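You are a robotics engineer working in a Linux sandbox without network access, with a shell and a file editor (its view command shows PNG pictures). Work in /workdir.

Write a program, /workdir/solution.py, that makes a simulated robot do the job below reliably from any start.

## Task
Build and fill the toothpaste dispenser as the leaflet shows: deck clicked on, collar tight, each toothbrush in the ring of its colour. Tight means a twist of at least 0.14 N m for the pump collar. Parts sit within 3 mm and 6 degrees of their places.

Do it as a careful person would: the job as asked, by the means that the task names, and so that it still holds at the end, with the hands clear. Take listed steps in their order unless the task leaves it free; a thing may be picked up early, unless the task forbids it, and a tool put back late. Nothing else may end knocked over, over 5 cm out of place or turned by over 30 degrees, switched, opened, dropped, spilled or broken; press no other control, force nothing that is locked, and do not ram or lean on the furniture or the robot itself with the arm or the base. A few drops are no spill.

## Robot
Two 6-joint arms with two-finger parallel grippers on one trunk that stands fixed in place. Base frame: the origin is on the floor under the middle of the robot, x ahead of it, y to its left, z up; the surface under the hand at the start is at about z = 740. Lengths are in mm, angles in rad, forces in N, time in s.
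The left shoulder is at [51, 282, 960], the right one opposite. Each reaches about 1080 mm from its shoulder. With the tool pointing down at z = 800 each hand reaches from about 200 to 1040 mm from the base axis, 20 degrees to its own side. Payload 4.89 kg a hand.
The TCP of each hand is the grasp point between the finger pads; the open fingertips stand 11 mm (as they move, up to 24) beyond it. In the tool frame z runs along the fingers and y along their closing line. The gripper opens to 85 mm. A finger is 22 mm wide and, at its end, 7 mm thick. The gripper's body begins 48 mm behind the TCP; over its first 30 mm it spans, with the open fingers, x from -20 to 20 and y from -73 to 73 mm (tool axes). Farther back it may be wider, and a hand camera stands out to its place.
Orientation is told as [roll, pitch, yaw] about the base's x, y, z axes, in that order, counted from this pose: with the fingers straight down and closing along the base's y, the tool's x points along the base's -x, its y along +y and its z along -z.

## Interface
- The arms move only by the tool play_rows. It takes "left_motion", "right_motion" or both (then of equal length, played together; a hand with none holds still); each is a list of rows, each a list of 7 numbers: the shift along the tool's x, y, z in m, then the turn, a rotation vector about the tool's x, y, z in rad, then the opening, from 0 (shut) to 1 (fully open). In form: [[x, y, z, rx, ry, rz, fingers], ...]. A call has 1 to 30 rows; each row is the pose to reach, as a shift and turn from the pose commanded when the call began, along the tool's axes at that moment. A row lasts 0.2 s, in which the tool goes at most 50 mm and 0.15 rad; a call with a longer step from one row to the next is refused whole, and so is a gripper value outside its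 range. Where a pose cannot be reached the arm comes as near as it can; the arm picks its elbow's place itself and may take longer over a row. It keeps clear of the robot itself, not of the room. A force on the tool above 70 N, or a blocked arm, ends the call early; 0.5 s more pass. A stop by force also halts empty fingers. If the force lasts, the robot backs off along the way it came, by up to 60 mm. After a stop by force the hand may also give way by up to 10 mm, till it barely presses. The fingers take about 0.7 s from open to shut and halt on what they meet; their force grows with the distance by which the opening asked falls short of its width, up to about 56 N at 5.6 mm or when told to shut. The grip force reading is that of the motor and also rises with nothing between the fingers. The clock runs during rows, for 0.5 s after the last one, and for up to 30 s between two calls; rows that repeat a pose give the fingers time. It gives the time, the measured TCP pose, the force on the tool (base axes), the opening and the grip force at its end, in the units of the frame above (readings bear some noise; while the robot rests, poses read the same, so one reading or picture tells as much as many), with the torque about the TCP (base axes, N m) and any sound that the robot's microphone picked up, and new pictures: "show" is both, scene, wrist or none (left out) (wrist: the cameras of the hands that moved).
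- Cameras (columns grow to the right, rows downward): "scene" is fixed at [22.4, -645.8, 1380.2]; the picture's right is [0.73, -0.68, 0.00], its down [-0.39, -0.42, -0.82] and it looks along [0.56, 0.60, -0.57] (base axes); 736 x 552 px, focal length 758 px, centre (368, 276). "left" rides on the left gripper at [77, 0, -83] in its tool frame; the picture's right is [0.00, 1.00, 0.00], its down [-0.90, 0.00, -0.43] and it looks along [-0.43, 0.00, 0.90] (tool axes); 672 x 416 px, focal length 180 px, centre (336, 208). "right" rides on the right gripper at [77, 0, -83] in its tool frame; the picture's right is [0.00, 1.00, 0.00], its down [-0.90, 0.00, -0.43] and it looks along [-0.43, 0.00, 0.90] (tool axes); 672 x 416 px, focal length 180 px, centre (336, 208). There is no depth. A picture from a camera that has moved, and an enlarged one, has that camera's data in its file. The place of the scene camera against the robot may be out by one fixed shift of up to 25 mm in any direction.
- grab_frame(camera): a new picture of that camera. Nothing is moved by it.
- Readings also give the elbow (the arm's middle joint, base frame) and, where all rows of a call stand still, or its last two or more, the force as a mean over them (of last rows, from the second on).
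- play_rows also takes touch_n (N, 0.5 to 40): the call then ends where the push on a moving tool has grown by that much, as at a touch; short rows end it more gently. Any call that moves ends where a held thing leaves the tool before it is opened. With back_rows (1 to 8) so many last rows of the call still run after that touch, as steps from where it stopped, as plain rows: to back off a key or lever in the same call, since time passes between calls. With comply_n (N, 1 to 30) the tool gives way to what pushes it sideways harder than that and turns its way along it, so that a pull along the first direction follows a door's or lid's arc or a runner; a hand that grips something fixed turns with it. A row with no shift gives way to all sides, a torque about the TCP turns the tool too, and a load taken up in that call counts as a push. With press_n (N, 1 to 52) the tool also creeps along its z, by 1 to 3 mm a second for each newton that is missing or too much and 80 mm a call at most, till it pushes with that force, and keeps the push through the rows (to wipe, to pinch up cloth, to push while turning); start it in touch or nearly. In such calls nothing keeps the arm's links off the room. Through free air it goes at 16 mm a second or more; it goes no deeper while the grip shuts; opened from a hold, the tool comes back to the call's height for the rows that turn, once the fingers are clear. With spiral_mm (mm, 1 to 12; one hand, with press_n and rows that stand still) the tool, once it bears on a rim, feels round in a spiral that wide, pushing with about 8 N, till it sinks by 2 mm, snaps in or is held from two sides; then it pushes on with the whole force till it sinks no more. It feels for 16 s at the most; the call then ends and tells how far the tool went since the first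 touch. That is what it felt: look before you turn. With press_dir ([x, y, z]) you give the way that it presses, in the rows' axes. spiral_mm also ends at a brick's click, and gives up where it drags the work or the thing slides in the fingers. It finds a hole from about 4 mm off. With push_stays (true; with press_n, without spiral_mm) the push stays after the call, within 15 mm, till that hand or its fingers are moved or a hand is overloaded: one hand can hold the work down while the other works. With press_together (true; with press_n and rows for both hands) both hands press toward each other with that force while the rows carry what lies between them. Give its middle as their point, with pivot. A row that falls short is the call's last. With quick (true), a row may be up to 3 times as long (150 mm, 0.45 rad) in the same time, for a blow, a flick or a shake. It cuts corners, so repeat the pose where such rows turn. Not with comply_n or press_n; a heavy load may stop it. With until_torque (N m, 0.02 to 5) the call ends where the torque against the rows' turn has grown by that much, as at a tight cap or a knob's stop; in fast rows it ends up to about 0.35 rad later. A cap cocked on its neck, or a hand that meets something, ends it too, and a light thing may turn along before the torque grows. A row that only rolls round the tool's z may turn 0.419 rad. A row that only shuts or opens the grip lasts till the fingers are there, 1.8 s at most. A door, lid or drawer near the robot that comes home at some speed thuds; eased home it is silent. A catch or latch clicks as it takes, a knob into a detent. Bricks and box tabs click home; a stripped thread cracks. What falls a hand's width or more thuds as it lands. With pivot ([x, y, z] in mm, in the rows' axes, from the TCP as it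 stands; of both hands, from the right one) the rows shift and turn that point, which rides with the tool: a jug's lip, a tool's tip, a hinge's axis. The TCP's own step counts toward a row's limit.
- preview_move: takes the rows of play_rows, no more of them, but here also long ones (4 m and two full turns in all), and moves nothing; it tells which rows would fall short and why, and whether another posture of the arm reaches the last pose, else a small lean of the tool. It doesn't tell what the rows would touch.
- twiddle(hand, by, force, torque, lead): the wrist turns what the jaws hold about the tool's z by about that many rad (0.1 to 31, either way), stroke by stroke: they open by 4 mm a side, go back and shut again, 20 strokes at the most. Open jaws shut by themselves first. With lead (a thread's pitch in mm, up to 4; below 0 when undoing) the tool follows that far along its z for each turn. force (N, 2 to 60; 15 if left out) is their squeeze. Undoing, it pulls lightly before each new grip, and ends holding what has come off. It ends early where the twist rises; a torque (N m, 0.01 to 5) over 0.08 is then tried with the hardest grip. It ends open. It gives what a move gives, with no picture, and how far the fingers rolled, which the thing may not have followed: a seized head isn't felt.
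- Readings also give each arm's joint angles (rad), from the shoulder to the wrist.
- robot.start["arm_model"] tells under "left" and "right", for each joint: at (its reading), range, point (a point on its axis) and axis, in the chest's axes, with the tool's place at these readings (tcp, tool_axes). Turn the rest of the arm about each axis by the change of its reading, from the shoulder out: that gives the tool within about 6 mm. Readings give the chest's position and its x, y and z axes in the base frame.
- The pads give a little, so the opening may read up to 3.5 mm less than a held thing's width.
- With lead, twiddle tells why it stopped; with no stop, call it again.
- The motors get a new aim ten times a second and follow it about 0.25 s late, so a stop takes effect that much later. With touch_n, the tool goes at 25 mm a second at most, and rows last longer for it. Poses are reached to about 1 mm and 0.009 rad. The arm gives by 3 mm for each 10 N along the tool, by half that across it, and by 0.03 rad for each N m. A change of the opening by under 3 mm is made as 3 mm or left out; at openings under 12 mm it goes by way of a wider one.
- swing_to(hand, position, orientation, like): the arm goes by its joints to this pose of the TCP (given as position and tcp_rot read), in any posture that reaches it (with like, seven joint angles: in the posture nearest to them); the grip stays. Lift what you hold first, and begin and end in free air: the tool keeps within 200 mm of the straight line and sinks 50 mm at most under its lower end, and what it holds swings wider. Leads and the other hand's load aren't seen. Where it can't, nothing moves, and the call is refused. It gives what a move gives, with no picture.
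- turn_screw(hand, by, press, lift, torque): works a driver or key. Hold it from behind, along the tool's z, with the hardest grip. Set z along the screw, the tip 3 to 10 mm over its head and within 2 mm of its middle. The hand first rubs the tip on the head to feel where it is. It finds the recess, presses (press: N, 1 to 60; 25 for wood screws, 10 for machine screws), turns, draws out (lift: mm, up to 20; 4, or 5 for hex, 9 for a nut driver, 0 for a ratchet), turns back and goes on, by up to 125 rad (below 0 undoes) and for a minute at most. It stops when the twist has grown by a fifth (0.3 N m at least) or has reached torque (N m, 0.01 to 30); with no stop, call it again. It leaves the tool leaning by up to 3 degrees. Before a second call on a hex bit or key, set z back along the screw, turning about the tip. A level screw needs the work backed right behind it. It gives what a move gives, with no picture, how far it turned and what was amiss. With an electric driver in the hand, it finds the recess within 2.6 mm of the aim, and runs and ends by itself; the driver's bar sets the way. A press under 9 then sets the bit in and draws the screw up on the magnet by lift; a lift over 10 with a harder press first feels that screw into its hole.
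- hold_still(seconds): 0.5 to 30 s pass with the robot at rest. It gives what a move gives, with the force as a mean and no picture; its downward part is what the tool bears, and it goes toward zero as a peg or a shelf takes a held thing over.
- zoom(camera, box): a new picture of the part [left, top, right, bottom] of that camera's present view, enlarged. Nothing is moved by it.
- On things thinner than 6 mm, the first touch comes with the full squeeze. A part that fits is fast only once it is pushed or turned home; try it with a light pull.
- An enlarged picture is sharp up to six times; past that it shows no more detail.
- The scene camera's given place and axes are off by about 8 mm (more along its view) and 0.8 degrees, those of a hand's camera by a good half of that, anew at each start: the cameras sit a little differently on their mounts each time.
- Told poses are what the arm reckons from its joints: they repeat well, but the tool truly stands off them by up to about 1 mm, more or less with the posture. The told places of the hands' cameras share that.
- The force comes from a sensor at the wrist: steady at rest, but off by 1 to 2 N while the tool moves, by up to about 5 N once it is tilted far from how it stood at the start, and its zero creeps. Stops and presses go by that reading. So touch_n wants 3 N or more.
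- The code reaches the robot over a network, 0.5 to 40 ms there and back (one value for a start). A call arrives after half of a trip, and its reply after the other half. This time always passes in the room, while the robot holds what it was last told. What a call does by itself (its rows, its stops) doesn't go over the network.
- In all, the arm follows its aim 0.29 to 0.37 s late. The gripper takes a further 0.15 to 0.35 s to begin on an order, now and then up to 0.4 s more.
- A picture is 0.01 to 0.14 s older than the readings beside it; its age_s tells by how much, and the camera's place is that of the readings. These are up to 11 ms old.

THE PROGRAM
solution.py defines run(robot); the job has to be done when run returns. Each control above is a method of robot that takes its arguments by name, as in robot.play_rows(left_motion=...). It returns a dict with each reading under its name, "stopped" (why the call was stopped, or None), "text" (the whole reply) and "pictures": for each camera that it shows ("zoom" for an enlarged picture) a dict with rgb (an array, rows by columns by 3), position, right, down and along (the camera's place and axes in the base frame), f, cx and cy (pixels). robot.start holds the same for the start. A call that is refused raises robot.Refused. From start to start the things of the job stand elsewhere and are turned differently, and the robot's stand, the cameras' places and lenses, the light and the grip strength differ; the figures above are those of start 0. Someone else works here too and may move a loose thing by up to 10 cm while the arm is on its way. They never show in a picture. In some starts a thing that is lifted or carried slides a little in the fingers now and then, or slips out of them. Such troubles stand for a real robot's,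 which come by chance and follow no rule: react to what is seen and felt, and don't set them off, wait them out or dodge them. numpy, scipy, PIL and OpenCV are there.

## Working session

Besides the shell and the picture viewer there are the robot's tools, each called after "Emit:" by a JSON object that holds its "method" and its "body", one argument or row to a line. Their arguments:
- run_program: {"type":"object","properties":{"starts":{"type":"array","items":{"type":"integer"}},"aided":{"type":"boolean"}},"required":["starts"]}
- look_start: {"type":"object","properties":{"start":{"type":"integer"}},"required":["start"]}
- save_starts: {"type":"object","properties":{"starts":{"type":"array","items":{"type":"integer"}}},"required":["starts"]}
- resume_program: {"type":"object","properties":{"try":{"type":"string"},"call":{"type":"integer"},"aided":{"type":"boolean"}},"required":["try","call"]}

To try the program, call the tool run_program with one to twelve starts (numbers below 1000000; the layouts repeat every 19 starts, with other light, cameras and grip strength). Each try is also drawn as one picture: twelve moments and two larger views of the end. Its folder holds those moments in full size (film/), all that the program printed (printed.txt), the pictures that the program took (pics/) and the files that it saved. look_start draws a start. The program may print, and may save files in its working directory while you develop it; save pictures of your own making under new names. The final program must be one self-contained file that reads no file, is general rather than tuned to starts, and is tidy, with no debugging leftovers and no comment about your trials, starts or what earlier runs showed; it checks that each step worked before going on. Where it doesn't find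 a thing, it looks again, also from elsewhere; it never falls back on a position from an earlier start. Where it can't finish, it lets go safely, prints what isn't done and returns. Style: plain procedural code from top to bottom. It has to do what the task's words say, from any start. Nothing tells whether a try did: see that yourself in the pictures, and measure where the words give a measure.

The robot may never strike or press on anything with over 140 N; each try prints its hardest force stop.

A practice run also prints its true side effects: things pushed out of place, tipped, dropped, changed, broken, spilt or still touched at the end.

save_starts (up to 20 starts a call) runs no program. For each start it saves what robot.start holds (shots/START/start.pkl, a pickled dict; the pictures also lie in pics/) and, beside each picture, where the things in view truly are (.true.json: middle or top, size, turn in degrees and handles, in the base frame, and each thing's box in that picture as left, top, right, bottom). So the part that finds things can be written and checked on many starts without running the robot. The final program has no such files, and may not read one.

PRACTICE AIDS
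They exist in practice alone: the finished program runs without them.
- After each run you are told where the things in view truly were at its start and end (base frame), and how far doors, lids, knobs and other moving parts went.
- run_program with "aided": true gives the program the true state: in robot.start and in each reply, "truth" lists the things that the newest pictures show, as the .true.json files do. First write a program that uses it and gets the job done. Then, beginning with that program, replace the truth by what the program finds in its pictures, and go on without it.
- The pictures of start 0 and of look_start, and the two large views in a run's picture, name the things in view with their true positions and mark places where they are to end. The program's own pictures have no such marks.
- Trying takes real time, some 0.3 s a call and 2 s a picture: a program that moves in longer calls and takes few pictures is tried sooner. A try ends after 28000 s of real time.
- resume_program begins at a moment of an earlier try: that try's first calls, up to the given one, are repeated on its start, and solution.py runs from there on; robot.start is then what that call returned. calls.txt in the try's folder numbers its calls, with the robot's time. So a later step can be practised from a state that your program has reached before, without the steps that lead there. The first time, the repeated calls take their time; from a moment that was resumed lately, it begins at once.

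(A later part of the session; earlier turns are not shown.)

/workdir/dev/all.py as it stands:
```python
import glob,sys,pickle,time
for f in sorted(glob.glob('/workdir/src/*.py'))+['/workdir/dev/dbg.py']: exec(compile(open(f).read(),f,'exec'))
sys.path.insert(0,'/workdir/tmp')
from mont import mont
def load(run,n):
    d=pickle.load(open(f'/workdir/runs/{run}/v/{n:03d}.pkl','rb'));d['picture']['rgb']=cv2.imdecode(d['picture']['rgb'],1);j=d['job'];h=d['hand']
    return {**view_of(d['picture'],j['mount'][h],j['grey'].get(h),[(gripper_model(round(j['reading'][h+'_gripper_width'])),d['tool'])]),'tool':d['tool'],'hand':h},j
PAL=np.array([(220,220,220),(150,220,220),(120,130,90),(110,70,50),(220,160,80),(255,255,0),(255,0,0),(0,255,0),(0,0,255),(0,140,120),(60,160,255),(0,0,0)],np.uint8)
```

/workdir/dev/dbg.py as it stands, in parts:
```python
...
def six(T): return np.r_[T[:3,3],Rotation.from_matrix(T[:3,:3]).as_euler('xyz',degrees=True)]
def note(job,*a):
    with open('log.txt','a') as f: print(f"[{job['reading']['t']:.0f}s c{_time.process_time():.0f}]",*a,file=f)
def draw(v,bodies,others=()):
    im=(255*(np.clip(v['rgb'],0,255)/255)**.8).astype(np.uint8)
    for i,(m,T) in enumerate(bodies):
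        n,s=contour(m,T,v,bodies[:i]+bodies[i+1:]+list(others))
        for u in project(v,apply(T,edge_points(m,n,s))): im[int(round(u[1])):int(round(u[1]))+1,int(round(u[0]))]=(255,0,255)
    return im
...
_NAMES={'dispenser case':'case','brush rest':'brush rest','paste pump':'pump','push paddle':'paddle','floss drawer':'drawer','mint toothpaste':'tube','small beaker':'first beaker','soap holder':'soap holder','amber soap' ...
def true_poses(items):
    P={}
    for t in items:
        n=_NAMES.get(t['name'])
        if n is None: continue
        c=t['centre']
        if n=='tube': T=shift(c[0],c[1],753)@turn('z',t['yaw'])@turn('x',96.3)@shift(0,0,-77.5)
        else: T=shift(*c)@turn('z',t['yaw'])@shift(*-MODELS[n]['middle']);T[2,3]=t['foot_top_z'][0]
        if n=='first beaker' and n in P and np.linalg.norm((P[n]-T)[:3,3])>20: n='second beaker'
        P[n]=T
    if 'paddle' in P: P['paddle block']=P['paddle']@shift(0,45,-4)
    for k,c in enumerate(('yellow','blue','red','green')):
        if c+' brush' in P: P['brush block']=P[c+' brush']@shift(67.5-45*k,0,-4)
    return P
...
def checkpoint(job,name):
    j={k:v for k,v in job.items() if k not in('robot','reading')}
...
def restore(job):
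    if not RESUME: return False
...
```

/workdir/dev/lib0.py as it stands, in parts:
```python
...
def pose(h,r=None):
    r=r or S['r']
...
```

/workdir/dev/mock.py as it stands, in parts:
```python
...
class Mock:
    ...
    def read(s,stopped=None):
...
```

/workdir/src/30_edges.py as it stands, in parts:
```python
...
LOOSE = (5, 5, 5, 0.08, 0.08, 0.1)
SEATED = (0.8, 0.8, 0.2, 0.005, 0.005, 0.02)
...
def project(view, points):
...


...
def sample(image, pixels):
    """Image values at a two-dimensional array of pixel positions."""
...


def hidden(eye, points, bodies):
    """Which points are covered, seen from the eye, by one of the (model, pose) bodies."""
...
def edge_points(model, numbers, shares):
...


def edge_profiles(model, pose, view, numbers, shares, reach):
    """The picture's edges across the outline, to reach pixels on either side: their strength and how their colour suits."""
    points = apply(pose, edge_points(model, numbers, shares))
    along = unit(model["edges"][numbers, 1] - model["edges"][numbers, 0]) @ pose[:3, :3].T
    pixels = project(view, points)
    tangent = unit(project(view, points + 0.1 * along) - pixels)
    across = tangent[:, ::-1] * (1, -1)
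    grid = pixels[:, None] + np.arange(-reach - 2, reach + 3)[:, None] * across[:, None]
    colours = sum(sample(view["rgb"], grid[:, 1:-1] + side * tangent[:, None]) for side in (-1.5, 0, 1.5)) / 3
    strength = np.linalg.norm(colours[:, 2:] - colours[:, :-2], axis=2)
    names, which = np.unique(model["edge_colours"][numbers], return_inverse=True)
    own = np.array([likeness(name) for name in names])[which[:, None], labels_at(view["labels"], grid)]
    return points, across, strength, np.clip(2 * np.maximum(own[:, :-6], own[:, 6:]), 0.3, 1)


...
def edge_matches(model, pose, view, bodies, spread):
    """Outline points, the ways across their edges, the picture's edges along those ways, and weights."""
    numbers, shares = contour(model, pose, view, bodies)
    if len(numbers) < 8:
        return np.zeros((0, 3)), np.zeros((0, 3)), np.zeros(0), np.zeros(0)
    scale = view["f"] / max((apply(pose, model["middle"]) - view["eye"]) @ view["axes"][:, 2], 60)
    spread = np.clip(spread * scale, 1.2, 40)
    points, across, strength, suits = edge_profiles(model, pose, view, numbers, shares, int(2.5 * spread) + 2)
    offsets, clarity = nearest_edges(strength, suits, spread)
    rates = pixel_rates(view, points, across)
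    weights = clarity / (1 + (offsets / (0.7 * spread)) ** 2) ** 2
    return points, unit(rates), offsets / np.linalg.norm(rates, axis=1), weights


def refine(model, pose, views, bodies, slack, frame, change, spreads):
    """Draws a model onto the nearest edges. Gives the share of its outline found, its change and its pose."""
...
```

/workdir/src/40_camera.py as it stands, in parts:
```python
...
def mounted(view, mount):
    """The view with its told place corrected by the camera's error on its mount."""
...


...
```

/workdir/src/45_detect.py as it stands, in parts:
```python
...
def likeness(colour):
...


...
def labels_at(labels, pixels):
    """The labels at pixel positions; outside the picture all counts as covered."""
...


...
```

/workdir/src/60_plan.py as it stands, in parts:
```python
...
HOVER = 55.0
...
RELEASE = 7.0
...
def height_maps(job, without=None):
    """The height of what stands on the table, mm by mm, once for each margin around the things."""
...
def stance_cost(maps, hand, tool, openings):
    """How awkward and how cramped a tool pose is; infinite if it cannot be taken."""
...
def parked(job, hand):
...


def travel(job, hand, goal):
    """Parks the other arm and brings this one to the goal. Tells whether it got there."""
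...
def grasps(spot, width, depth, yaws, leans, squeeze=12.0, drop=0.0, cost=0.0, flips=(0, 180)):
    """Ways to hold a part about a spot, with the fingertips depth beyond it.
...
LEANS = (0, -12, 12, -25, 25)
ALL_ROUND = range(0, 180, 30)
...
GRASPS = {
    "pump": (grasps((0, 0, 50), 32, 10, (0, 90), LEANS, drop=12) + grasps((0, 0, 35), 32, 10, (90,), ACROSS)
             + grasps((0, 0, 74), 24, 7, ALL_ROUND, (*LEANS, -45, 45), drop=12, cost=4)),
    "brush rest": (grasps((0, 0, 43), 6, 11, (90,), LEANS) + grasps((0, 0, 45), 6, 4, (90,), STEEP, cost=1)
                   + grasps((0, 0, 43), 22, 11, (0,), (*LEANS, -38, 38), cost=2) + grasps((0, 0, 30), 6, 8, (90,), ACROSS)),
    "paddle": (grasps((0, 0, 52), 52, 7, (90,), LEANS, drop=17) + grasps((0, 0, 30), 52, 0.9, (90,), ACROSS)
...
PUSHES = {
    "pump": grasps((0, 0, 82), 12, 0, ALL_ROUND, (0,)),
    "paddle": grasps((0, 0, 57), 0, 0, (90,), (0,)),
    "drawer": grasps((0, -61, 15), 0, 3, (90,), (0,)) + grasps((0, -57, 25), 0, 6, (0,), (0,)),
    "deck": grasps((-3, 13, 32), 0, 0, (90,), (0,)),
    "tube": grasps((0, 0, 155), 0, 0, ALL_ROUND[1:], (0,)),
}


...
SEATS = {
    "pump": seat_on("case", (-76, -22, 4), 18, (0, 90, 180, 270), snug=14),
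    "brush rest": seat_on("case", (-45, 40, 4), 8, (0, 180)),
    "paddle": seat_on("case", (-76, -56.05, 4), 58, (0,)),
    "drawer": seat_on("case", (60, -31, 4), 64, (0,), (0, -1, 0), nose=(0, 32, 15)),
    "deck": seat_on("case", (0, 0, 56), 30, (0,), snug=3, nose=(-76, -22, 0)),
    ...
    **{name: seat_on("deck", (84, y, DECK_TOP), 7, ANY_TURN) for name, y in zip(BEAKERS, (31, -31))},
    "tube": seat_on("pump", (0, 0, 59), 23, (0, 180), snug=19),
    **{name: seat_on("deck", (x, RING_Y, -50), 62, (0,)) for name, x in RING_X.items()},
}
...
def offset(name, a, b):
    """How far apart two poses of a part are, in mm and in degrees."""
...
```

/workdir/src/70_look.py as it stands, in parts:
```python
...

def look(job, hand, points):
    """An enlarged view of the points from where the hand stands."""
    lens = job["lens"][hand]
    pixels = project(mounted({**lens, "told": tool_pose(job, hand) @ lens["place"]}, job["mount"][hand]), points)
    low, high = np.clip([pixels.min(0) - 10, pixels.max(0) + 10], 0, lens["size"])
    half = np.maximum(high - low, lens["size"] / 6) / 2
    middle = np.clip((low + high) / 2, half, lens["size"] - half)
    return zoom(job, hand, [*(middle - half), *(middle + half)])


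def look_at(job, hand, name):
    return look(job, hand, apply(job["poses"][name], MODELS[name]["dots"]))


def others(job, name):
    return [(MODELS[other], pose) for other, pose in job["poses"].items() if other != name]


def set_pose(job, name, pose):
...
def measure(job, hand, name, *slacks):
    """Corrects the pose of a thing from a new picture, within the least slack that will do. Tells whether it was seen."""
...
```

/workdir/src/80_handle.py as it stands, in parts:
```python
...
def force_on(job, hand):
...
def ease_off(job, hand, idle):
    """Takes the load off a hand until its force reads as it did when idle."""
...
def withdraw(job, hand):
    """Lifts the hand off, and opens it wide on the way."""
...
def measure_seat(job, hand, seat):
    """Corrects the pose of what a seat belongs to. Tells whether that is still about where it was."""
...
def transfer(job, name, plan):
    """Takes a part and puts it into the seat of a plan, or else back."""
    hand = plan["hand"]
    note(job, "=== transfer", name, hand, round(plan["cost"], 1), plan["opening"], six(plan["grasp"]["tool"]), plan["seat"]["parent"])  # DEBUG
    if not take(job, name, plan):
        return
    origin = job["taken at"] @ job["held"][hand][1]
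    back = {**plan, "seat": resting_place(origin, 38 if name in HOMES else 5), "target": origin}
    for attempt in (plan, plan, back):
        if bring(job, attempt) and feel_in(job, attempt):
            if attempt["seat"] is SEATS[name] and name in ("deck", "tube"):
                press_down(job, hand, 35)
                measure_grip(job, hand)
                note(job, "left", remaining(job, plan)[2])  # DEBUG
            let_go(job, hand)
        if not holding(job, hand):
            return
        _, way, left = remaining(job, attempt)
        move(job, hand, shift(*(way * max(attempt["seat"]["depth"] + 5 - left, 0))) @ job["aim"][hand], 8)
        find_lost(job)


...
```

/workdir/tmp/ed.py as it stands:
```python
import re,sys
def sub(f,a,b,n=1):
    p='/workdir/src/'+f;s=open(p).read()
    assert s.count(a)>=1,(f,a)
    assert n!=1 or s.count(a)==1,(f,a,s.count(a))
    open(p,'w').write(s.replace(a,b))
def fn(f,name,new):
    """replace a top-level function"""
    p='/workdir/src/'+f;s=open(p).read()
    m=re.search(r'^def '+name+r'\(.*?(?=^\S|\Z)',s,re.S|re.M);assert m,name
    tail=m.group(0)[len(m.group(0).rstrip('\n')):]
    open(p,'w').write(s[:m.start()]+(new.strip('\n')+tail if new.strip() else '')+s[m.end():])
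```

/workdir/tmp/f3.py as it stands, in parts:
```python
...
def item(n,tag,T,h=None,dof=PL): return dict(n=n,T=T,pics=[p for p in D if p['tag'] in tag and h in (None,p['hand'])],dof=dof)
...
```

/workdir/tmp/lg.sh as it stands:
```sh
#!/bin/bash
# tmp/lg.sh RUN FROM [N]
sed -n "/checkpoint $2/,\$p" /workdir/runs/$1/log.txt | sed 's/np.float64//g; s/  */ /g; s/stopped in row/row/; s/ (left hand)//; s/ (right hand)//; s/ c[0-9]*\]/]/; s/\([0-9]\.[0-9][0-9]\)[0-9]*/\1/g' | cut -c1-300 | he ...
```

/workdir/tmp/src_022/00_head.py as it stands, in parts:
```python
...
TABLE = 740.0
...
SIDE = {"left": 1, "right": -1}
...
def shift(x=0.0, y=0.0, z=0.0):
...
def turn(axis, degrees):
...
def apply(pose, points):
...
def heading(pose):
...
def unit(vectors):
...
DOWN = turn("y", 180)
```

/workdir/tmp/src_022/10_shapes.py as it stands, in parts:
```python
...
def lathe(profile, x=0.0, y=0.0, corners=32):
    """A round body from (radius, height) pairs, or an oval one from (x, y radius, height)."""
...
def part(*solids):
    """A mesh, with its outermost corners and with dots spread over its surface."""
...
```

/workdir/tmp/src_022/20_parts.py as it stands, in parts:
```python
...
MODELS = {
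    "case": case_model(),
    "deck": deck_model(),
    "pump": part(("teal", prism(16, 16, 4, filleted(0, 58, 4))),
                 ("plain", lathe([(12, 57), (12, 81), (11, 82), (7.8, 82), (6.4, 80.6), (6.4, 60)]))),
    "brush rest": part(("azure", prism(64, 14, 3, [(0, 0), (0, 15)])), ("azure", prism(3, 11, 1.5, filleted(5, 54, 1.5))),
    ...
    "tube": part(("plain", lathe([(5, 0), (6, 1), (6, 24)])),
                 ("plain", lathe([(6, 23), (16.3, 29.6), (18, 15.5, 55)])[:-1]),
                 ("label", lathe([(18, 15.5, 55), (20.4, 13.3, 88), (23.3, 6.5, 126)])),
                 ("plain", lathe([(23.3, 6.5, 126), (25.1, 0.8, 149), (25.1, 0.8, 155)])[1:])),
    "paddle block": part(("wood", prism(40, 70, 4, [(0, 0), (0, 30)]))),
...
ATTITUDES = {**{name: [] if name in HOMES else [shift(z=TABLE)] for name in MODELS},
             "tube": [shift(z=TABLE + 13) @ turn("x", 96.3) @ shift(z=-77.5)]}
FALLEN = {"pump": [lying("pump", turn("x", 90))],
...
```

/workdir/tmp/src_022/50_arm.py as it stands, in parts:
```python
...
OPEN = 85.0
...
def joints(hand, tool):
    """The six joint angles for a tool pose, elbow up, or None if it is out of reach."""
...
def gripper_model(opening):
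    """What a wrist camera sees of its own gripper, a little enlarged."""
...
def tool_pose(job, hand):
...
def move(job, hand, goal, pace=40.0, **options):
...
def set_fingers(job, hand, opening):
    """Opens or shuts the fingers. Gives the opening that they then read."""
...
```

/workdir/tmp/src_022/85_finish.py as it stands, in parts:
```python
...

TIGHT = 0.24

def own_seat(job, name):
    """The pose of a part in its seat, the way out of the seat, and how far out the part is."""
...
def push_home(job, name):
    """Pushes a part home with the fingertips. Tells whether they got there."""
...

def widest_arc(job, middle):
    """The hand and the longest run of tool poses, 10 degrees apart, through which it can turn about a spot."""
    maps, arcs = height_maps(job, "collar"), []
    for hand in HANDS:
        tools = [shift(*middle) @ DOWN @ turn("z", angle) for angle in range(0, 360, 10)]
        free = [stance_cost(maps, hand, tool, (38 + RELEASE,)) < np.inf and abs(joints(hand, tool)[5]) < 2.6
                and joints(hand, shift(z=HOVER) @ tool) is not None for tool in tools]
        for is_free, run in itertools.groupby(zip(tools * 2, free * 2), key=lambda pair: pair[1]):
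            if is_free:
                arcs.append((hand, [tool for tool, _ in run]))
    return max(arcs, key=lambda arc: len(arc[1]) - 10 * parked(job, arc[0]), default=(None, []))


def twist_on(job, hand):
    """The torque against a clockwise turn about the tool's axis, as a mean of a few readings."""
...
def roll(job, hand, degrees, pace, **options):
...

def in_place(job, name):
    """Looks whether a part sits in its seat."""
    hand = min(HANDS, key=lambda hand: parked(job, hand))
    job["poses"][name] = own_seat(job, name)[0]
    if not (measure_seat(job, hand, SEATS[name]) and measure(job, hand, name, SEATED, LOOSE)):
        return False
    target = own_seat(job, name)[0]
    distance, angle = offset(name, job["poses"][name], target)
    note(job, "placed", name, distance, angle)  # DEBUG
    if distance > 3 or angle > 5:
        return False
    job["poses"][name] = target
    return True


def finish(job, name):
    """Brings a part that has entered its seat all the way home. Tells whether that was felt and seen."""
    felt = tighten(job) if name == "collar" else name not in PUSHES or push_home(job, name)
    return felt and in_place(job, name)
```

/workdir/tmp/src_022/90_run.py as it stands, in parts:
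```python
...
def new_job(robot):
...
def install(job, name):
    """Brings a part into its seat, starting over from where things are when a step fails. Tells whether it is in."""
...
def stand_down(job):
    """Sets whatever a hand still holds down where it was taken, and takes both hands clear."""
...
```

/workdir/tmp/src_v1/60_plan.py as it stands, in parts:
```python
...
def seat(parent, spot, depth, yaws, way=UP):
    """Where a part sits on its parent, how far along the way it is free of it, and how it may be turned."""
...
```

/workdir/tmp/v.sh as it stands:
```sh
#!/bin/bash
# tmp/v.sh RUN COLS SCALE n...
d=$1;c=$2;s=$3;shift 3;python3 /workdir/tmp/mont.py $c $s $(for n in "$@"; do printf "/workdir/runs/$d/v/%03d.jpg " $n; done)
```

```bash
cd /workdir && cat > tmp/a.py <<'E'
exec(open('/workdir/dev/all.py').read())
ims=[]
for run,n in (('022_start3',112),('022_start3',115),('022_start1',30),('022_start1',139)):
    v,j=load(run,n);ims.append(PAL[v['labels']])
    if n==112: print(v['rgb'][48:66:2,330],v['labels'][48:66:2,330])
cv2.imwrite('tmp/o.png',cv2.resize(np.vstack([np.hstack(ims[:2]),np.hstack(ims[2:])])[...,::-1],None,fx=.7,fy=.7))
E
python3 tmp/a.py
```

```text
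[[ 62.15  66.56  62.96]
 [ 55.66  60.    55.2 ]
 [ 53.34  56.86  53.55]
 [ 74.62  78.72  72.3 ]
 [104.22 106.96  96.34]
 [ 81.77  75.58  59.88]
 [ 81.61  67.2   39.37]
 [ 88.06  66.96  23.78]
 [ 94.51  69.39  18.41]] [0 0 0 0 0 3 4 5 5]
```

View /workdir/tmp/o.png

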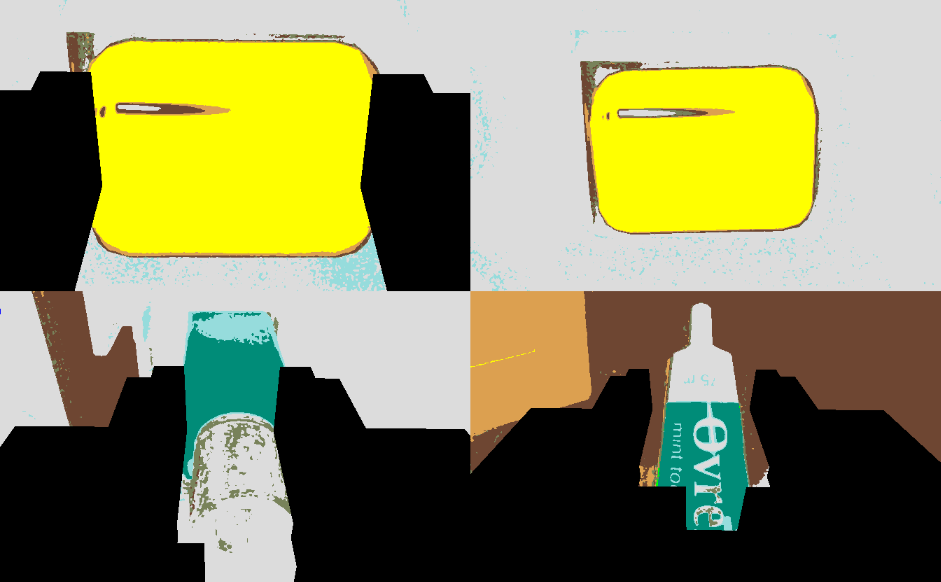

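```bash
cd /workdir && cat > tmp/e.py <<'E'
from ed import *
fn('30_edges.py','edge_profiles','''
def edge_profiles(model, pose, view, numbers, shares, reach, scale):
    """The picture's edges across the outline, to reach pixels on either side: their strength and how their colour suits."""
    points = apply(pose, edge_points(model, numbers, shares))
    along = unit(model["edges"][numbers, 1] - model["edges"][numbers, 0]) @ pose[:3, :3].T
    pixels = project(view, points)
    tangent = unit(project(view, points + 0.1 * along) - pixels)[:, None]
    across = tangent[..., ::-1] * (1, -1)
    grid = pixels[:, None] + np.arange(-reach - 1, reach + 2)[:, None] * across
    colours = sum(sample(view["rgb"], grid + side * tangent) for side in (-1.5, 0, 1.5)) / 3
    strength = np.linalg.norm(colours[:, 2:] - colours[:, :-2], axis=2)
    names, which = np.unique(model["edge_colours"][numbers], return_inverse=True)
    beside = [labels_at(view["labels"], grid[:, 2:-2] + side * (1.5 + scale) * across) for side in (-1, 1)]
    own = np.array([likeness(name) for name in names])[which[:, None], beside].max(0)
    return points, across[:, 0], strength, np.clip(2 * own, 0.3, 1)
''')
sub('30_edges.py','int(2.5 * spread) + 2)','int(2.5 * spread) + 2, scale)')
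E
cd tmp && python3 e.py; cd ..; export OMP_NUM_THREADS=1; python3 tmp/f1.py &
cat > tmp/t1.py <<'E'
exec(open('/workdir/dev/all.py').read())
def model(p):
    return part(("plain", lathe([(5, 0), (p['r'], 1), (p['r'], p['zn']+1)])),
      ("plain", lathe([(p['r'], p['zn']), (p['rs'], p['zs']), (p['a1'], p['b1'], p['z1'])])[:-1]),
      ("label", lathe([(p['a1'], p['b1'], p['z1']), (p['a2'], p['b2'], 88), (p['a3'], p['b3'], p['z3'])])),
      ("plain", lathe([(p['a3'], p['b3'], p['z3']), (25.1, 0.8, 149), (25.1, 0.8, 155)])[1:]))
p=dict(r=6,zn=23,rs=16.3,zs=29.6,a1=18,b1=15.5,z1=55,a2=20.4,b2=13.3,a3=23.3,b3=6.5,z3=126,tilt=96.6,h=13)
D=[]
for run,ns in (('022_start1',(138,139)),('022_start2',(137,138)),('022_start4',(133,134)),('022_start7',(132,133))):
    L=[load(run,n) for n in ns];j=L[1][1];t=[t for t in j['reading']['truth'] if t['name']=='mint toothpaste'][0]
    T=j['poses']['tube'];D.append([[l[0] for l in L],np.r_[apply(T,(0,0,77.5))[:2],heading(T)],t])
def score(p,keep=False):
    M=model(p);s=[]
    for d in D:
        T=shift(*d[1][:2],740+p['h'])@turn('z',d[1][2])@turn('x',p['tilt'])@shift(z=-77.5)
        for v in d[0]:
            f,c,P=refine(M,T,[v],[],(1,1,.02,1e-4,1e-4,.02),shift(*apply(T,M['middle'])),np.zeros(6),(.8,.4,.4,.4));s.append(f)
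            if keep: print(np.r_[apply(P,(0,0,77.5)),heading(P)],d[2]['centre'],d[2]['yaw'],round(f,2))
    return np.mean(s)
best=score(p,True)
for step in (1,.5,.5,.25):
    for k in p:
        for sg in (1,-1):
            while True:
                q={**p,k:p[k]+sg*step*(.4 if k in('r','tilt','h') else 1)};s=score(q)
                if s>best+.0008: p,best=q,s
                else: break
    print(round(best,3),{k:round(v,2) for k,v in p.items()})
score(p,True)
E
time python3 tmp/t1.py; wait
```

```text
[ 494.84  257.5   753.   -106.94] [496.0, 258.0, 753.0] -108.0 0.45
[ 495.19  257.95  753.   -107.02] [496.0, 258.0, 753.0] -108.0 0.37
[650.77  86.22 753.   -11.89] [651.0, 84.0, 753.0] -11.0 0.37
[650.98  86.2  753.   -11.82] [651.0, 84.0, 753.0] -11.0 0.26
[528.55 178.09 753.    50.21] [529.0, 178.0, 753.0] 51.0 0.51
[528.62 178.23 753.    50.12] [529.0, 178.0, 753.0] 51.0 0.45
[521.77 489.18 753.   170.49] [521.0, 490.0, 753.0] 172.0 0.48
[521.52 489.4  753.   170.53] [521.0, 490.0, 753.0] 172.0 0.38
0.552 {'r': 6, 'zn': 23, 'rs': 16.3, 'zs': 29.6, 'a1': 18, 'b1': 15.5, 'z1': 53, 'a2': 20.4, 'b2': 18.3, 'a3': 23.3, 'b3': 6.5, 'z3': 126, 'tilt': 97.4, 'h': 13}
0.573 {'r': 6, 'zn': 23, 'rs': 15.8, 'zs': 29.6, 'a1': 18, 'b1': 15.5, 'z1': 53, 'a2': 20.4, 'b2': 18.3, 'a3': 23.3, 'b3': 7.0, 'z3': 126, 'tilt': 97.4, 'h': 13}
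0.574 {'r': 6, 'zn': 23, 'rs': 15.8, 'zs': 29.6, 'a1': 18, 'b1': 15.0, 'z1': 53, 'a2': 20.4, 'b2': 18.3, 'a3': 23.3, 'b3': 7.0, 'z3': 126, 'tilt': 97.4, 'h': 13}
0.574 {'r': 6, 'zn': 23, 'rs': 15.8, 'zs': 29.6, 'a1': 18, 'b1': 15.0, 'z1': 53, 'a2': 20.4, 'b2': 18.3, 'a3': 23.3, 'b3': 7.0, 'z3': 126, 'tilt': 97.4, 'h': 13}
[ 494.73  257.56  753.   -106.9 ] [496.0, 258.0, 753.0] -108.0 0.63
[ 495.06  257.99  753.   -106.97] [496.0, 258.0, 753.0] -108.0 0.54
[650.73  85.96 753.   -11.89] [651.0, 84.0, 753.0] -11.0 0.48
[650.98  85.95 753.   -11.78] [651.0, 84.0, 753.0] -11.0 0.44
[528.51 178.11 753.    50.22] [529.0, 178.0, 753.0] 51.0 0.68
[528.65 178.23 753.    50.13] [529.0, 178.0, 753.0] 51.0 0.67
[521.77 489.22 753.   170.51] [521.0, 490.0, 753.0] 172.0 0.64
[521.64 489.53 753.   170.46] [521.0, 490.0, 753.0] 172.0 0.5
pump median 0.99 [('0.81', '0.41', '1', '30'), ('0.87', '0.4', '3', '29'), ('0.87', '0.48', '1', '28')]
case median 1.0 [('0.92', '0.34', '7', '68'), ('0.93', '0.27', '2', '65'), ('0.94', '0.33', '3', '66')]
brush rest median 1.0 [('0.98', '0.36', '2', '37'), ('0.99', '0.32', '2', '39'), ('0.99', '0.33', '2', '34')]
paddle median 0.99 [('0.95', '0.48', '4', '52'), ('0.97', '0.37', '7', '48'), ('0.97', '0.38', '2', '44')]
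deck median 0.99 [('0.95', '0.38', '2', '84'), ('0.96', '0.4', '2', '87'), ('0.96', '0.5', '1', '90')]
soap median 0.94 [('0.3', '0.15', '3', '116'), ('0.53', '0.28', '3', '115'), ('0.75', '0.33', '3', '117')]
drawer median 0.93 [('0.83', '0.4', '7', '65'), ('0.84', '0.33', '3', '65'), ('0.85', '0.29', '1', '69')]
collar median 0.98 [('0.95', '0.35', '1', '92'), ('0.96', '0.31', '7', '86'), ('0.96', '0.35', '2', '83')]
soap holder median 1.0 [('0.55', '0.0', '3', '91'), ('0.87', '0.48', '3', '97'), ('0.87', '0.49', '3', '101')]
first beaker median 0.98 [('0.91', '0.46', '1', '124'), ('0.91', '0.47', '7', '116'), ('0.92', '0.37', '2', '121')]
second beaker median 0.97 [('0.91', '0.41', '1', '131'), ('0.92', '0.46', '1', '133'), ('0.93', '0.34', '2', '130')]
tube median 0.99 [('0.98', '0.37', '2', '137'), ('0.98', '0.37', '2', '153'), ('0.98', '0.44', '4', '174')]
real	0m5.155s
user	0m5.023s
sys	0m0.084s
```

```bash
cd /workdir && export OMP_NUM_THREADS=1; python3 - <<'E'
s=open('tmp/t1.py').read().split('best=score(p,True)')[0]
exec(s)
p.update(z1=53,rs=15.8,tilt=97.2,b1=14.5,b2=12)
print([(z,round(score({**p,'z3':z}),3).item()) for z in range(116,138,2)])
p['z3']=max(range(116,138),key=lambda z:score({**p,'z3':z}))
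best=score(p)
for step in (1,.5,.5,.25):
    for k in p:
        if k=='b2': continue
        for sg in (1,-1):
            while True:
                q={**p,k:p[k]+sg*step*(.4 if k in('r','tilt','h') else 1)};s=score(q)
                if s>best+.0008: p,best=q,s
                else: break
print(round(best,3),{k:round(v,2) for k,v in p.items()})
ims=[]
for d in D[:2]:
    M=model(p);T=shift(*d[1][:2],740+p['h'])@turn('z',d[1][2])@turn('x',p['tilt'])@shift(z=-77.5)
    for v in d[0]:
        P=refine(M,T,[v],[],(1,1,.02,1e-4,1e-4,.02),shift(*apply(T,M['middle'])),np.zeros(6),(.8,.4,.4,.4))[2];ims.append(draw(v,[(M,P)])[:,240:440])
cv2.imwrite('tmp/o.png',cv2.resize(np.hstack(ims)[...,::-1],None,fx=1.5,fy=1.5,interpolation=0))
E
```

```text
[(116, 0.501), (118, 0.504), (120, 0.507), (122, 0.521), (124, 0.527), (126, 0.524), (128, 0.519), (130, 0.513), (132, 0.511), (134, 0.509), (136, 0.508)]
0.573 {'r': 6, 'zn': 23, 'rs': 15.8, 'zs': 29.6, 'a1': 18, 'b1': 15.0, 'z1': 53, 'a2': 20.4, 'b2': 12, 'a3': 23.3, 'b3': 7.0, 'z3': 123.5, 'tilt': 97.2, 'h': 13.4}
```

View /workdir/tmp/o.png

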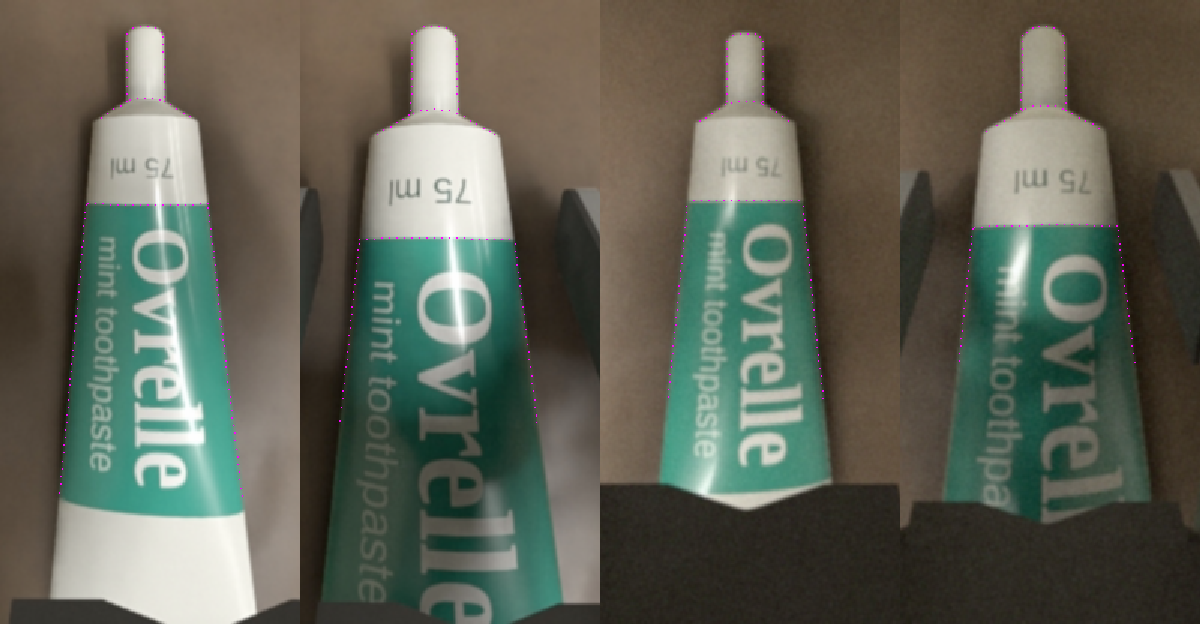

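```bash
cd /workdir && cat > tmp/e.py <<'E'
from ed import *
sub('20_parts.py','''[(6, 23), (16.3, 29.6), (18, 15.5, 55)]''','''[(6, 23), (15.8, 29.6), (18, 15, 53)]''')
sub('20_parts.py','''[(18, 15.5, 55), (20.4, 13.3, 88), (23.3, 6.5, 126)]''','''[(18, 15, 53), (20.4, 12, 88), (23.3, 7, 124)]''')
sub('20_parts.py','''[(23.3, 6.5, 126), (25.1''','''[(23.3, 7, 124), (25.1''')
sub('20_parts.py','''shift(z=TABLE + 13) @ turn("x", 96.3)''','''shift(z=TABLE + 13.3) @ turn("x", 97.2)''')
sub('85_finish.py','TIGHT = 0.24','TIGHT = 0.18')
fn('85_finish.py','tighten','''
def twist_tight(job, hand, idle):
    """Turns on in small steps until the twist has stayed high enough. Tells whether it did."""
    twists = [0.0, 0.0]
    for _ in range(20):
        roll(job, hand, 2, 2)
        twists.append(twist_on(job, hand) - idle)
        if np.mean(twists[-3:]) > TIGHT:
            note(job, "final twist", np.round(twists[2:], 2))  # DEBUG
            return True
    note(job, "no twist", np.round(twists[2:], 2))  # DEBUG
    return False


def tighten(job):
    """Screws the collar down stroke by stroke, then twists it tight. Tells whether it felt tight."""
    target, _, left = own_seat(job, "collar")
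    hand, arc = widest_arc(job, (target @ GRASPS["collar"][0]["tool"])[:3, 3])
    if len(arc) < 9:
        return False
    first, stroke, tight = shift(z=max(left, 0)) @ arc[0], 10 * (len(arc) - 6), False
    job["opening"][hand] = 38 + RELEASE
    if travel(job, hand, shift(z=25) @ first) and move(job, hand, first, 3, touch_n=5):
        for _ in range(1500 // stroke + 2):
            idle_force, idle_twist = force_on(job, hand), twist_on(job, hand)
            if abs(set_fingers(job, hand, 26) - 38) > 3:
                break
            tight = not roll(job, hand, stroke, 4, press_n=6, until_torque=0.07) and twist_tight(job, hand, idle_twist)
            note(job, "stroke", stroke, (tool_pose(job, hand) - arc[0])[:3, 3], force_on(job, hand))  # DEBUG
            ease_off(job, hand, idle_force)
            set_fingers(job, hand, 38 + RELEASE)
            if tight:
                break
            roll(job, hand, -((heading(first) - heading(job["aim"][hand]) + 10) % 360 - 10), 7.5)
    withdraw(job, hand)
    if not tight and measure_seat(job, hand, SEATS["collar"]):
        measure(job, hand, "collar", LOOSE)
    return tight
''')
E
cd tmp && python3 e.py; cd ..; sed -i "s/turn('x',96.3)/turn('x',97.2)/" dev/dbg.py
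cat > dev/resume_run.py <<'E'
def run(robot):
    job=new_job(robot);lens=job['lens'];restore(job);np.testing.assert_allclose(job['aim']['left'][:3,3],tool_pose(job,'left')[:3,3],atol=5)
    for name in SEATS:
        if name in job['built']: continue
        checkpoint(job,name)
        if not install(job,name): print('failed',name);break
    else: print('all in')
    stand_down(job)
E
tmp/res.sh 022_start7 tube dev/resume_run.py
```

```text
1697 solution.py
544 985.8 s zoom
```

Emit:
{"method": "resume_program", "body": {
  "try": "022_start7",
  "call": 544,
  "aided": true
}}

```text
start 7: the program ran to its end; ended at 1198 s after 117 calls; force stops 0; side effects: none; picture: runs/023_start7/film.png
truly, at the start (base frame, mm): dispenser case middle [757.0, 11.0, 771.0], turned -112.0 degrees; brush rest middle [811.0, 406.0, 767.0], turned 144.0 degrees; paste pump middle [615.0, 252.0, 781.0], turned 48.0 degrees; push paddle middle [610.0, 425.0, 772.0], turned -90.0 degrees; floss drawer middle [512.0, 249.0, 755.0], turned -26.0 degrees; mint toothpaste middle [521.0, 490.0, 753.0], turned 172.0 degrees; red toothbrush middle [779.0, -265.0, 837.0], turned -81.0 degrees; yellow toothbrush middle [764.0, -176.0, 837.0], turned -81.0 degrees; green toothbrush middle [786.0, -309.0, 837.0], turned -81.0 degrees; blue toothbrush middle [772.0, -220.0, 837.0], turned -81.0 degrees; small beaker middle [917.0, -400.0, 779.0], turned 161.0 degrees; small beaker middle [920.0, -275.0, 779.0], turned 178.0 degrees; soap holder middle [563.0, -368.0, 748.0], turned -90.0 degrees; amber soap middle [569.0, -261.0, 752.0], turned -168.0 degrees; top deck middle [556.0, 39.0, 756.0], turned -87.0 degrees; pump collar middle [817.0, 231.0, 748.0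], turned 152.0 degrees
truly, at the end (base frame, mm): dispenser case middle [759.0, 11.0, 771.0], turned -112.0 degrees; paste pump middle [767.0, 90.0, 785.0], turned 156.0 degrees; push paddle middle [735.0, 102.0, 772.0], turned -113.0 degrees; floss drawer middle [699.0, -29.0, 759.0], turned -112.0 degrees; mint toothpaste middle [767.0, 90.0, 881.0], turned 19.0 degrees; red toothbrush middle [779.0, -265.0, 837.0], turned -81.0 degrees; yellow toothbrush middle [764.0, -176.0, 837.0], turned -81.0 degrees; green toothbrush middle [786.0, -309.0, 837.0], turned -81.0 degrees; blue toothbrush middle [772.0, -220.0, 837.0], turned -81.0 degrees; small beaker middle [698.0, -55.0, 847.0], turned 171.0 degrees; small beaker middle [755.0, -79.0, 847.0], turned 163.0 degrees; soap holder middle [732.0, 20.0, 816.0], turned -112.0 degrees; amber soap middle [732.0, 22.0, 824.0], turned -112.0 degrees; top deck middle [759.0, 11.0, 812.0], turned -112.0 degrees; pump collar middle [767.0, 90.0, 817.0], turned 124.0 degrees
failed tube
```

```bash
cd /workdir; tmp/lg.sh 023_start7 tube 40; tmp/v.sh 023_start7 2 1 6 9 10 13
```

```text
[986s] ## checkpoint tube t 985.8
[986s] === transfer tube left 5.2 57 [ 0. 11.58 61.58 180. 45. 90. ] pump
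[995s] lag right [-0.6 2.2 1.9]
[1002s] fit#1 tube [0.58 0.65] d [-0.05 -1.67 0. ] [-0. 0. -0.4]
[1008s] lag left [-2.19 -0.41 -0.5 ]
[1012s] fit#2 tube [0.51 0.55] d [0.05 0.48 0. ] [-0. -0. -0.06]
[1015s] gripped tube 29.9 34.9 [1.1 0.9 1.7]
[1018s] fit#3 tube [0.2 0.3] d [-0.07 -0.56 -0.47] [-0.92 0.66 0.76]
[1026s] fit#4 deck [0.38] d [ 2.25 -0.25 0. ] [ 0. 0. -0.65]
[1026s] fit#5 pump [0.42] d [ 1. -0.53 0.11] [ 0.04 0.09 -0. ]
[1026s] fit#6 tube [0.2 0.3] d [0.66 0.1 1.18] [-0.05 -0.88 -0.09]
[1026s] insert tube [-0. 0.] left 41.83 off [-3.24 0.01 41.83]
[1034s] > row 13: touch
[1034s] fit#7 deck [0.32] d [ 0.1 -0.49 0. ] [0. 0. 0.]
[1034s] fit#8 pump [0.24] d [-0.03 0.12 -0. ] [-0.01 -0.01 -0. ]
[1034s] fit#9 tube [0.25 0.32] d [ 1.01 -0.74 -0.71] [ 1.03 1.64 -0.15]
[1034s] insert tube [ 0. -0.] left 1.58 off [-1.26 0.63 1.58]
[1039s] lag left [ -0.5 -0.4 -17. ]
[1039s] pressed [-1.6 -0.6 33.5] [ -0.5 -0.4 -17. ]
[1041s] lag left [ 3.07 -1.16 -10.39]
[1044s] lag left [-0.86 0.47 -2.79]
[1046s] fit#10 tube [0. 0.] d [ 0. -0. 0.] [ 0. 0. -0.]
[1046s] left -14.49
[1051s] lag left [-0.5 -0.22 -3.48]
[1064s] lag left [ 2.15 -0.81 -8.21]
[1064s] pressed [ 0.5 0.7 48.4] [ 2.15 -0.81 -8.21]
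[1067s] lag left [ -0.55 0.87 -17.51]
[1070s] lag left [-0.13 -0.24 -5.3 ]
[1072s] lag left [ 0.19 -0.08 -2.08]
[1073s] pushed left 0.02 -0.60
[1075s] lag left [-0.87 0.54 -2.24]
[1079s] fit#11 deck [0.44] d [-1.76 0.99 0. ] [ 0. 0. -0.13]
[1079s] fit#12 pump [0.] d [0. 0. 0.] [-0. 0. -0.]
[1079s] fit#13 tube [0.09 0.11] d [ 0.52 -0.74 1.99] [-2.06 -1.02 0.79]
[1088s] identify tube 0.02 [ 846.03 9.9 763.01 97.2 0. -121.15]
[1097s] lag left [-1.1 -1.9 -2. ]
[1130s] lag left [-0.53 0.92 2.1 ]
[1138s] identify tube 0.03 [ 836.37 -30.37 763.01 97.2 0. -112.79]
[1146s] lag left [ 0.7 0.6 -2.1]
[1176s] lag left [-0.33 -1.18 1.7 ]
```

View /workdir/tmp/o.png

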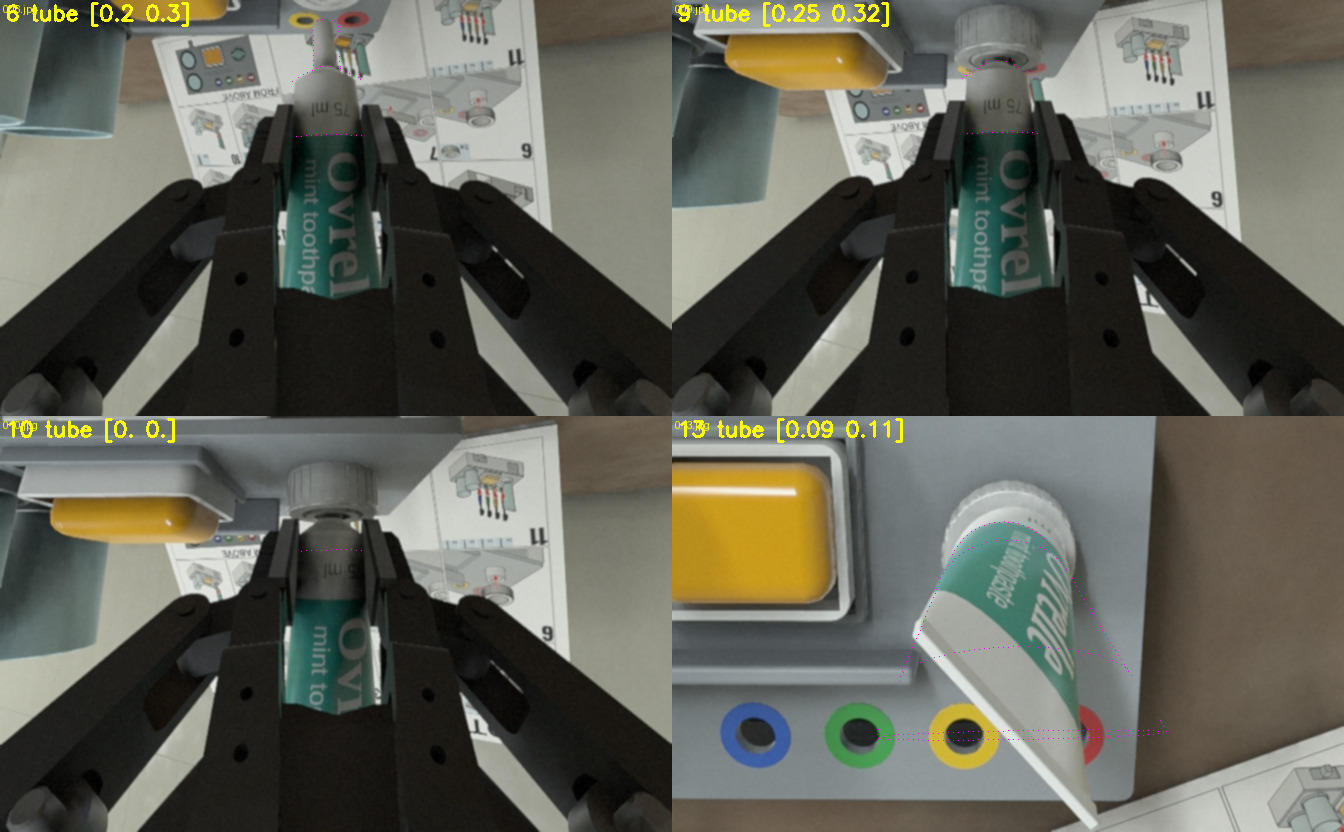

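```bash
cd /workdir && cat > tmp/tr.py <<'E'
exec(open('/workdir/dev/all.py').read())
run,what=sys.argv[1:3];last=None
for n in range(int(sys.argv[3]),int(sys.argv[4])+1):
    try: j=pickle.load(open(f'/workdir/runs/{run}/v/{n:03d}.pkl','rb'))['job']
    except Exception: continue
    for t in j['reading'].get('truth',[]):
        if what in t['name']:
            k=_NAMES[t['name']];T=j['poses'].get(k,np.eye(4));print(n,round(j['reading']['t']),t['centre'],t['yaw'],t['tilt'],'| belief',apply(T,MODELS[k]['middle']),six(T)[3:])
E
python3 tmp/tr.py 023_start7 toothpaste 1 14; awk '$2+0>1030 && $2+0<1080' runs/023_start7/calls.txt | tr '\n' ';'
```

```text
1 1002 [521.0, 490.0, 753.0] 172.0 97 | belief [521.68 490.96 753.  ] [ 96.3    0.   170.91]
2 1012 [521.0, 490.0, 753.0] 172.0 97 | belief [521.63 489.29 753.  ] [ 96.3    0.   170.51]
3 1018 [521.0, 489.0, 808.0] 173.0 96 | belief [521.36 489.1  808.13] [ 96.19   0.07 170.6 ]
4 1026 [764.0, 90.0, 921.0] 60.0 1 | belief [764.82  89.39 921.26] [-0.1   0.08 68.07]
5 1026 [764.0, 90.0, 921.0] 60.0 1 | belief [764.82  89.39 921.26] [-0.1   0.08 68.07]
6 1026 [764.0, 90.0, 921.0] 60.0 1 | belief [764.82  89.39 921.26] [-0.1   0.08 68.07]
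7 1034 [769.0, 89.0, 881.0] 59.0 1 | belief [769.76  89.19 882.88] [-0.24  0.14 67.38]
8 1034 [769.0, 89.0, 881.0] 59.0 1 | belief [769.76  89.19 882.88] [-0.24  0.14 67.38]
9 1034 [769.0, 89.0, 881.0] 59.0 1 | belief [769.76  89.19 882.88] [-0.24  0.14 67.38]
10 1046 [766.0, 89.0, 882.0] 47.0 1 | belief [768.35  88.7  866.12] [ 0.24  0.12 67.34]
11 1079 [767.0, 90.0, 881.0] 19.0 0 | belief [770.05  88.91 880.62] [ 0.    0.   67.52]
12 1079 [767.0, 90.0, 881.0] 19.0 0 | belief [768.47  89.87 880.62] [ 0.    0.   67.39]
13 1079 [767.0, 90.0, 881.0] 19.0 0 | belief [768.47  89.87 880.62] [ 0.    0.   67.39]
14 1083 [767.0, 90.0, 881.0] 19.0 0 | belief [768.47  89.87 880.62] [ 0.    0.   67.39]
572 1030.4 s play_rows;573 1033.5 s play_rows;574 1033.5 s zoom;575 1034.3 s zoom;576 1034.5 s zoom;577 1038.7 s play_rows;578 1039.9 s play_rows;579 1041.2 s hold_still;580 1042.3 s play_rows;581 1043.6 s hold_still;582 1044.6 s play_rows;583 1045.7 s play_rows;584 1045.7 s zoom;585 1047.9 s play_rows;586 1049.8 s play_rows;587 1051.1 s hold_still;588 1052.7 s play_rows;589 1057.2 s play_rows;590 1059.2 s play_rows;591 1060.8 s play_rows;592 1064.5 s play_rows;593 1065.9 s play_rows;594 1067.2 s hold_still;595 1068.3 s play_rows;596 1069.6 s hold_still;597 1070.6 s play_rows;598 1072.0 s hold_still;599 1073.0 s play_rows;600 1074.0 s play_rows;601 1075.3 s hold_still;602 1077.2 s play_rows;603 1078.8 s play_rows;604 1078.8 s zoom;605 1079.7 s zoom;606 1079.8 s zoom;
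```

```bash
cd /workdir && cat > tmp/e.py <<'E'
from ed import *
fn('70_look.py','look_at','''
def look_at(job, hand, name):
    """An enlarged view of as much of a thing as the gripper does not hide."""
    tool, dots = tool_pose(job, hand), apply(job["poses"][name], MODELS[name]["dots"])
    gripper = gripper_model(round(job["reading"][hand + "_gripper_width"]))
    shown = ~hidden(view_from(job, hand, tool)["eye"], dots, [(gripper, tool)])
    return look(job, hand, dots[shown] if shown.sum() > 30 else dots)
''')
sub('70_look.py','''def look(job, hand, points):
    """An enlarged view of the points from where the hand stands."""
    lens = job["lens"][hand]
    pixels = project(mounted({**lens, "told": tool_pose(job, hand) @ lens["place"]}, job["mount"][hand]), points)
''','''def view_from(job, hand, tool):
    lens = job["lens"][hand]
    return mounted({**lens, "told": tool @ lens["place"]}, job["mount"][hand])


def look(job, hand, points):
    """An enlarged view of the points from where the hand stands."""
    lens = job["lens"][hand]
    pixels = project(view_from(job, hand, tool_pose(job, hand)), points)
''')
sub('60_plan.py','''    "tube": grasps((0, 0, 155), 0, 0, ALL_ROUND[1:], (0,)),
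}
''','''}
CRIMP = grasps((0, 0, 152), 2, 5, (0,), LEANS[:3])
''')
sub('60_plan.py','(0, 0, 59), 23, (0, 180), snug=19)','(0, 0, 59.5), 23, (0, 180), snug=4)')
sub('60_plan.py','-50), 62, (0,))','-50), 62, (0,), snug=4)')
sub('80_handle.py','''            if attempt["seat"] is SEATS[name] and name in ("deck", "tube"):''','''            if attempt["seat"] is SEATS["deck"]:''')
sub('85_finish.py','''def widest_arc(''','''def square_tube(job):
    """Turns the tube in its seat by closing the fingers on its crimp. Tells whether they closed that far."""
    maps, target = height_maps(job, "tube"), own_seat(job, "tube")[0]
    options = [(stance_cost(maps, hand, tool, (2, 50)) + parked(job, hand), hand, tool)
               for hand in HANDS for grasp in CRIMP for tool in [target @ grasp["tool"]]
               if joints(hand, shift(z=HOVER) @ tool) is not None]
    cost, hand, tool = min(options, key=lambda option: option[0], default=(np.inf, None, None))
    if cost == np.inf:
        return False
    job["opening"][hand], square = 50, False
    if travel(job, hand, shift(z=20) @ tool) and move(job, hand, tool, 3, touch_n=4):
        square = set_fingers(job, hand, 2) < 6
        note(job, "crimp", job["reading"][hand + "_gripper_width"], job["reading"][hand + "_gripper_force"], force_on(job, hand))  # DEBUG
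        set_fingers(job, hand, 20)
    withdraw(job, hand)
    return square


def widest_arc(''')
fn('85_finish.py','in_place','''
def seen_in_seat(job, hand, name):
    """Looks, from where a hand stands, whether a part sits in its seat."""
    job["poses"][name] = own_seat(job, name)[0]
    if not (measure_seat(job, hand, SEATS[name]) and measure(job, hand, name, SEATED, LOOSE)):
        return False
    target = own_seat(job, name)[0]
    distance, angle = offset(name, job["poses"][name], target)
    note(job, "placed", name, distance, angle)  # DEBUG
    if distance > 3 or angle > 5:
        return False
    job["poses"][name] = target
    return True


def vantage_points(job, name):
    """Hands and tool poses for a look at a part from several sides, the clearest view first."""
    model, pose, maps, found = MODELS[name], job["poses"][name], height_maps(job), []
    dots = apply(pose, model["dots"][:200])
    for yaw in range(0, 360, 45):
        tool = shift(*dots.mean(0)) @ turn("z", yaw) @ turn("y", -25) @ DOWN @ shift(-20, 0, -170)
        cost, hand = min((stance_cost(maps, hand, tool, (OPEN,)) - SIDE[hand] * tool[1, 3] / 300, hand) for hand in HANDS)
        if cost < np.inf:
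            found.append((hidden(view_from(job, hand, tool)["eye"], dots, others(job, name)).mean(), hand, tool))
    return [(hand, tool) for _, hand, tool in sorted(found, key=lambda option: option[0])]


def in_place(job, name):
    """Looks whether a part sits in its seat, and again from other sides if it does not seem to."""
    return (seen_in_seat(job, min(HANDS, key=lambda hand: parked(job, hand)), name)
            or any(travel(job, hand, tool) and seen_in_seat(job, hand, name) for hand, tool in vantage_points(job, name)[:2]))
''')
fn('85_finish.py','finish','''
def finish(job, name):
    """Brings a part that has entered its seat all the way home. Tells whether that was felt and seen."""
    if name == "collar":
        felt = tighten(job)
    elif name == "tube":
        felt = square_tube(job)
    else:
        felt = name not in PUSHES or push_home(job, name)
    return felt and in_place(job, name)
''')
E
cd tmp && python3 e.py; cd ..; tmp/res.sh 022_start7 tube dev/resume_run.py
```

```text
1746 solution.py
544 985.8 s zoom
```

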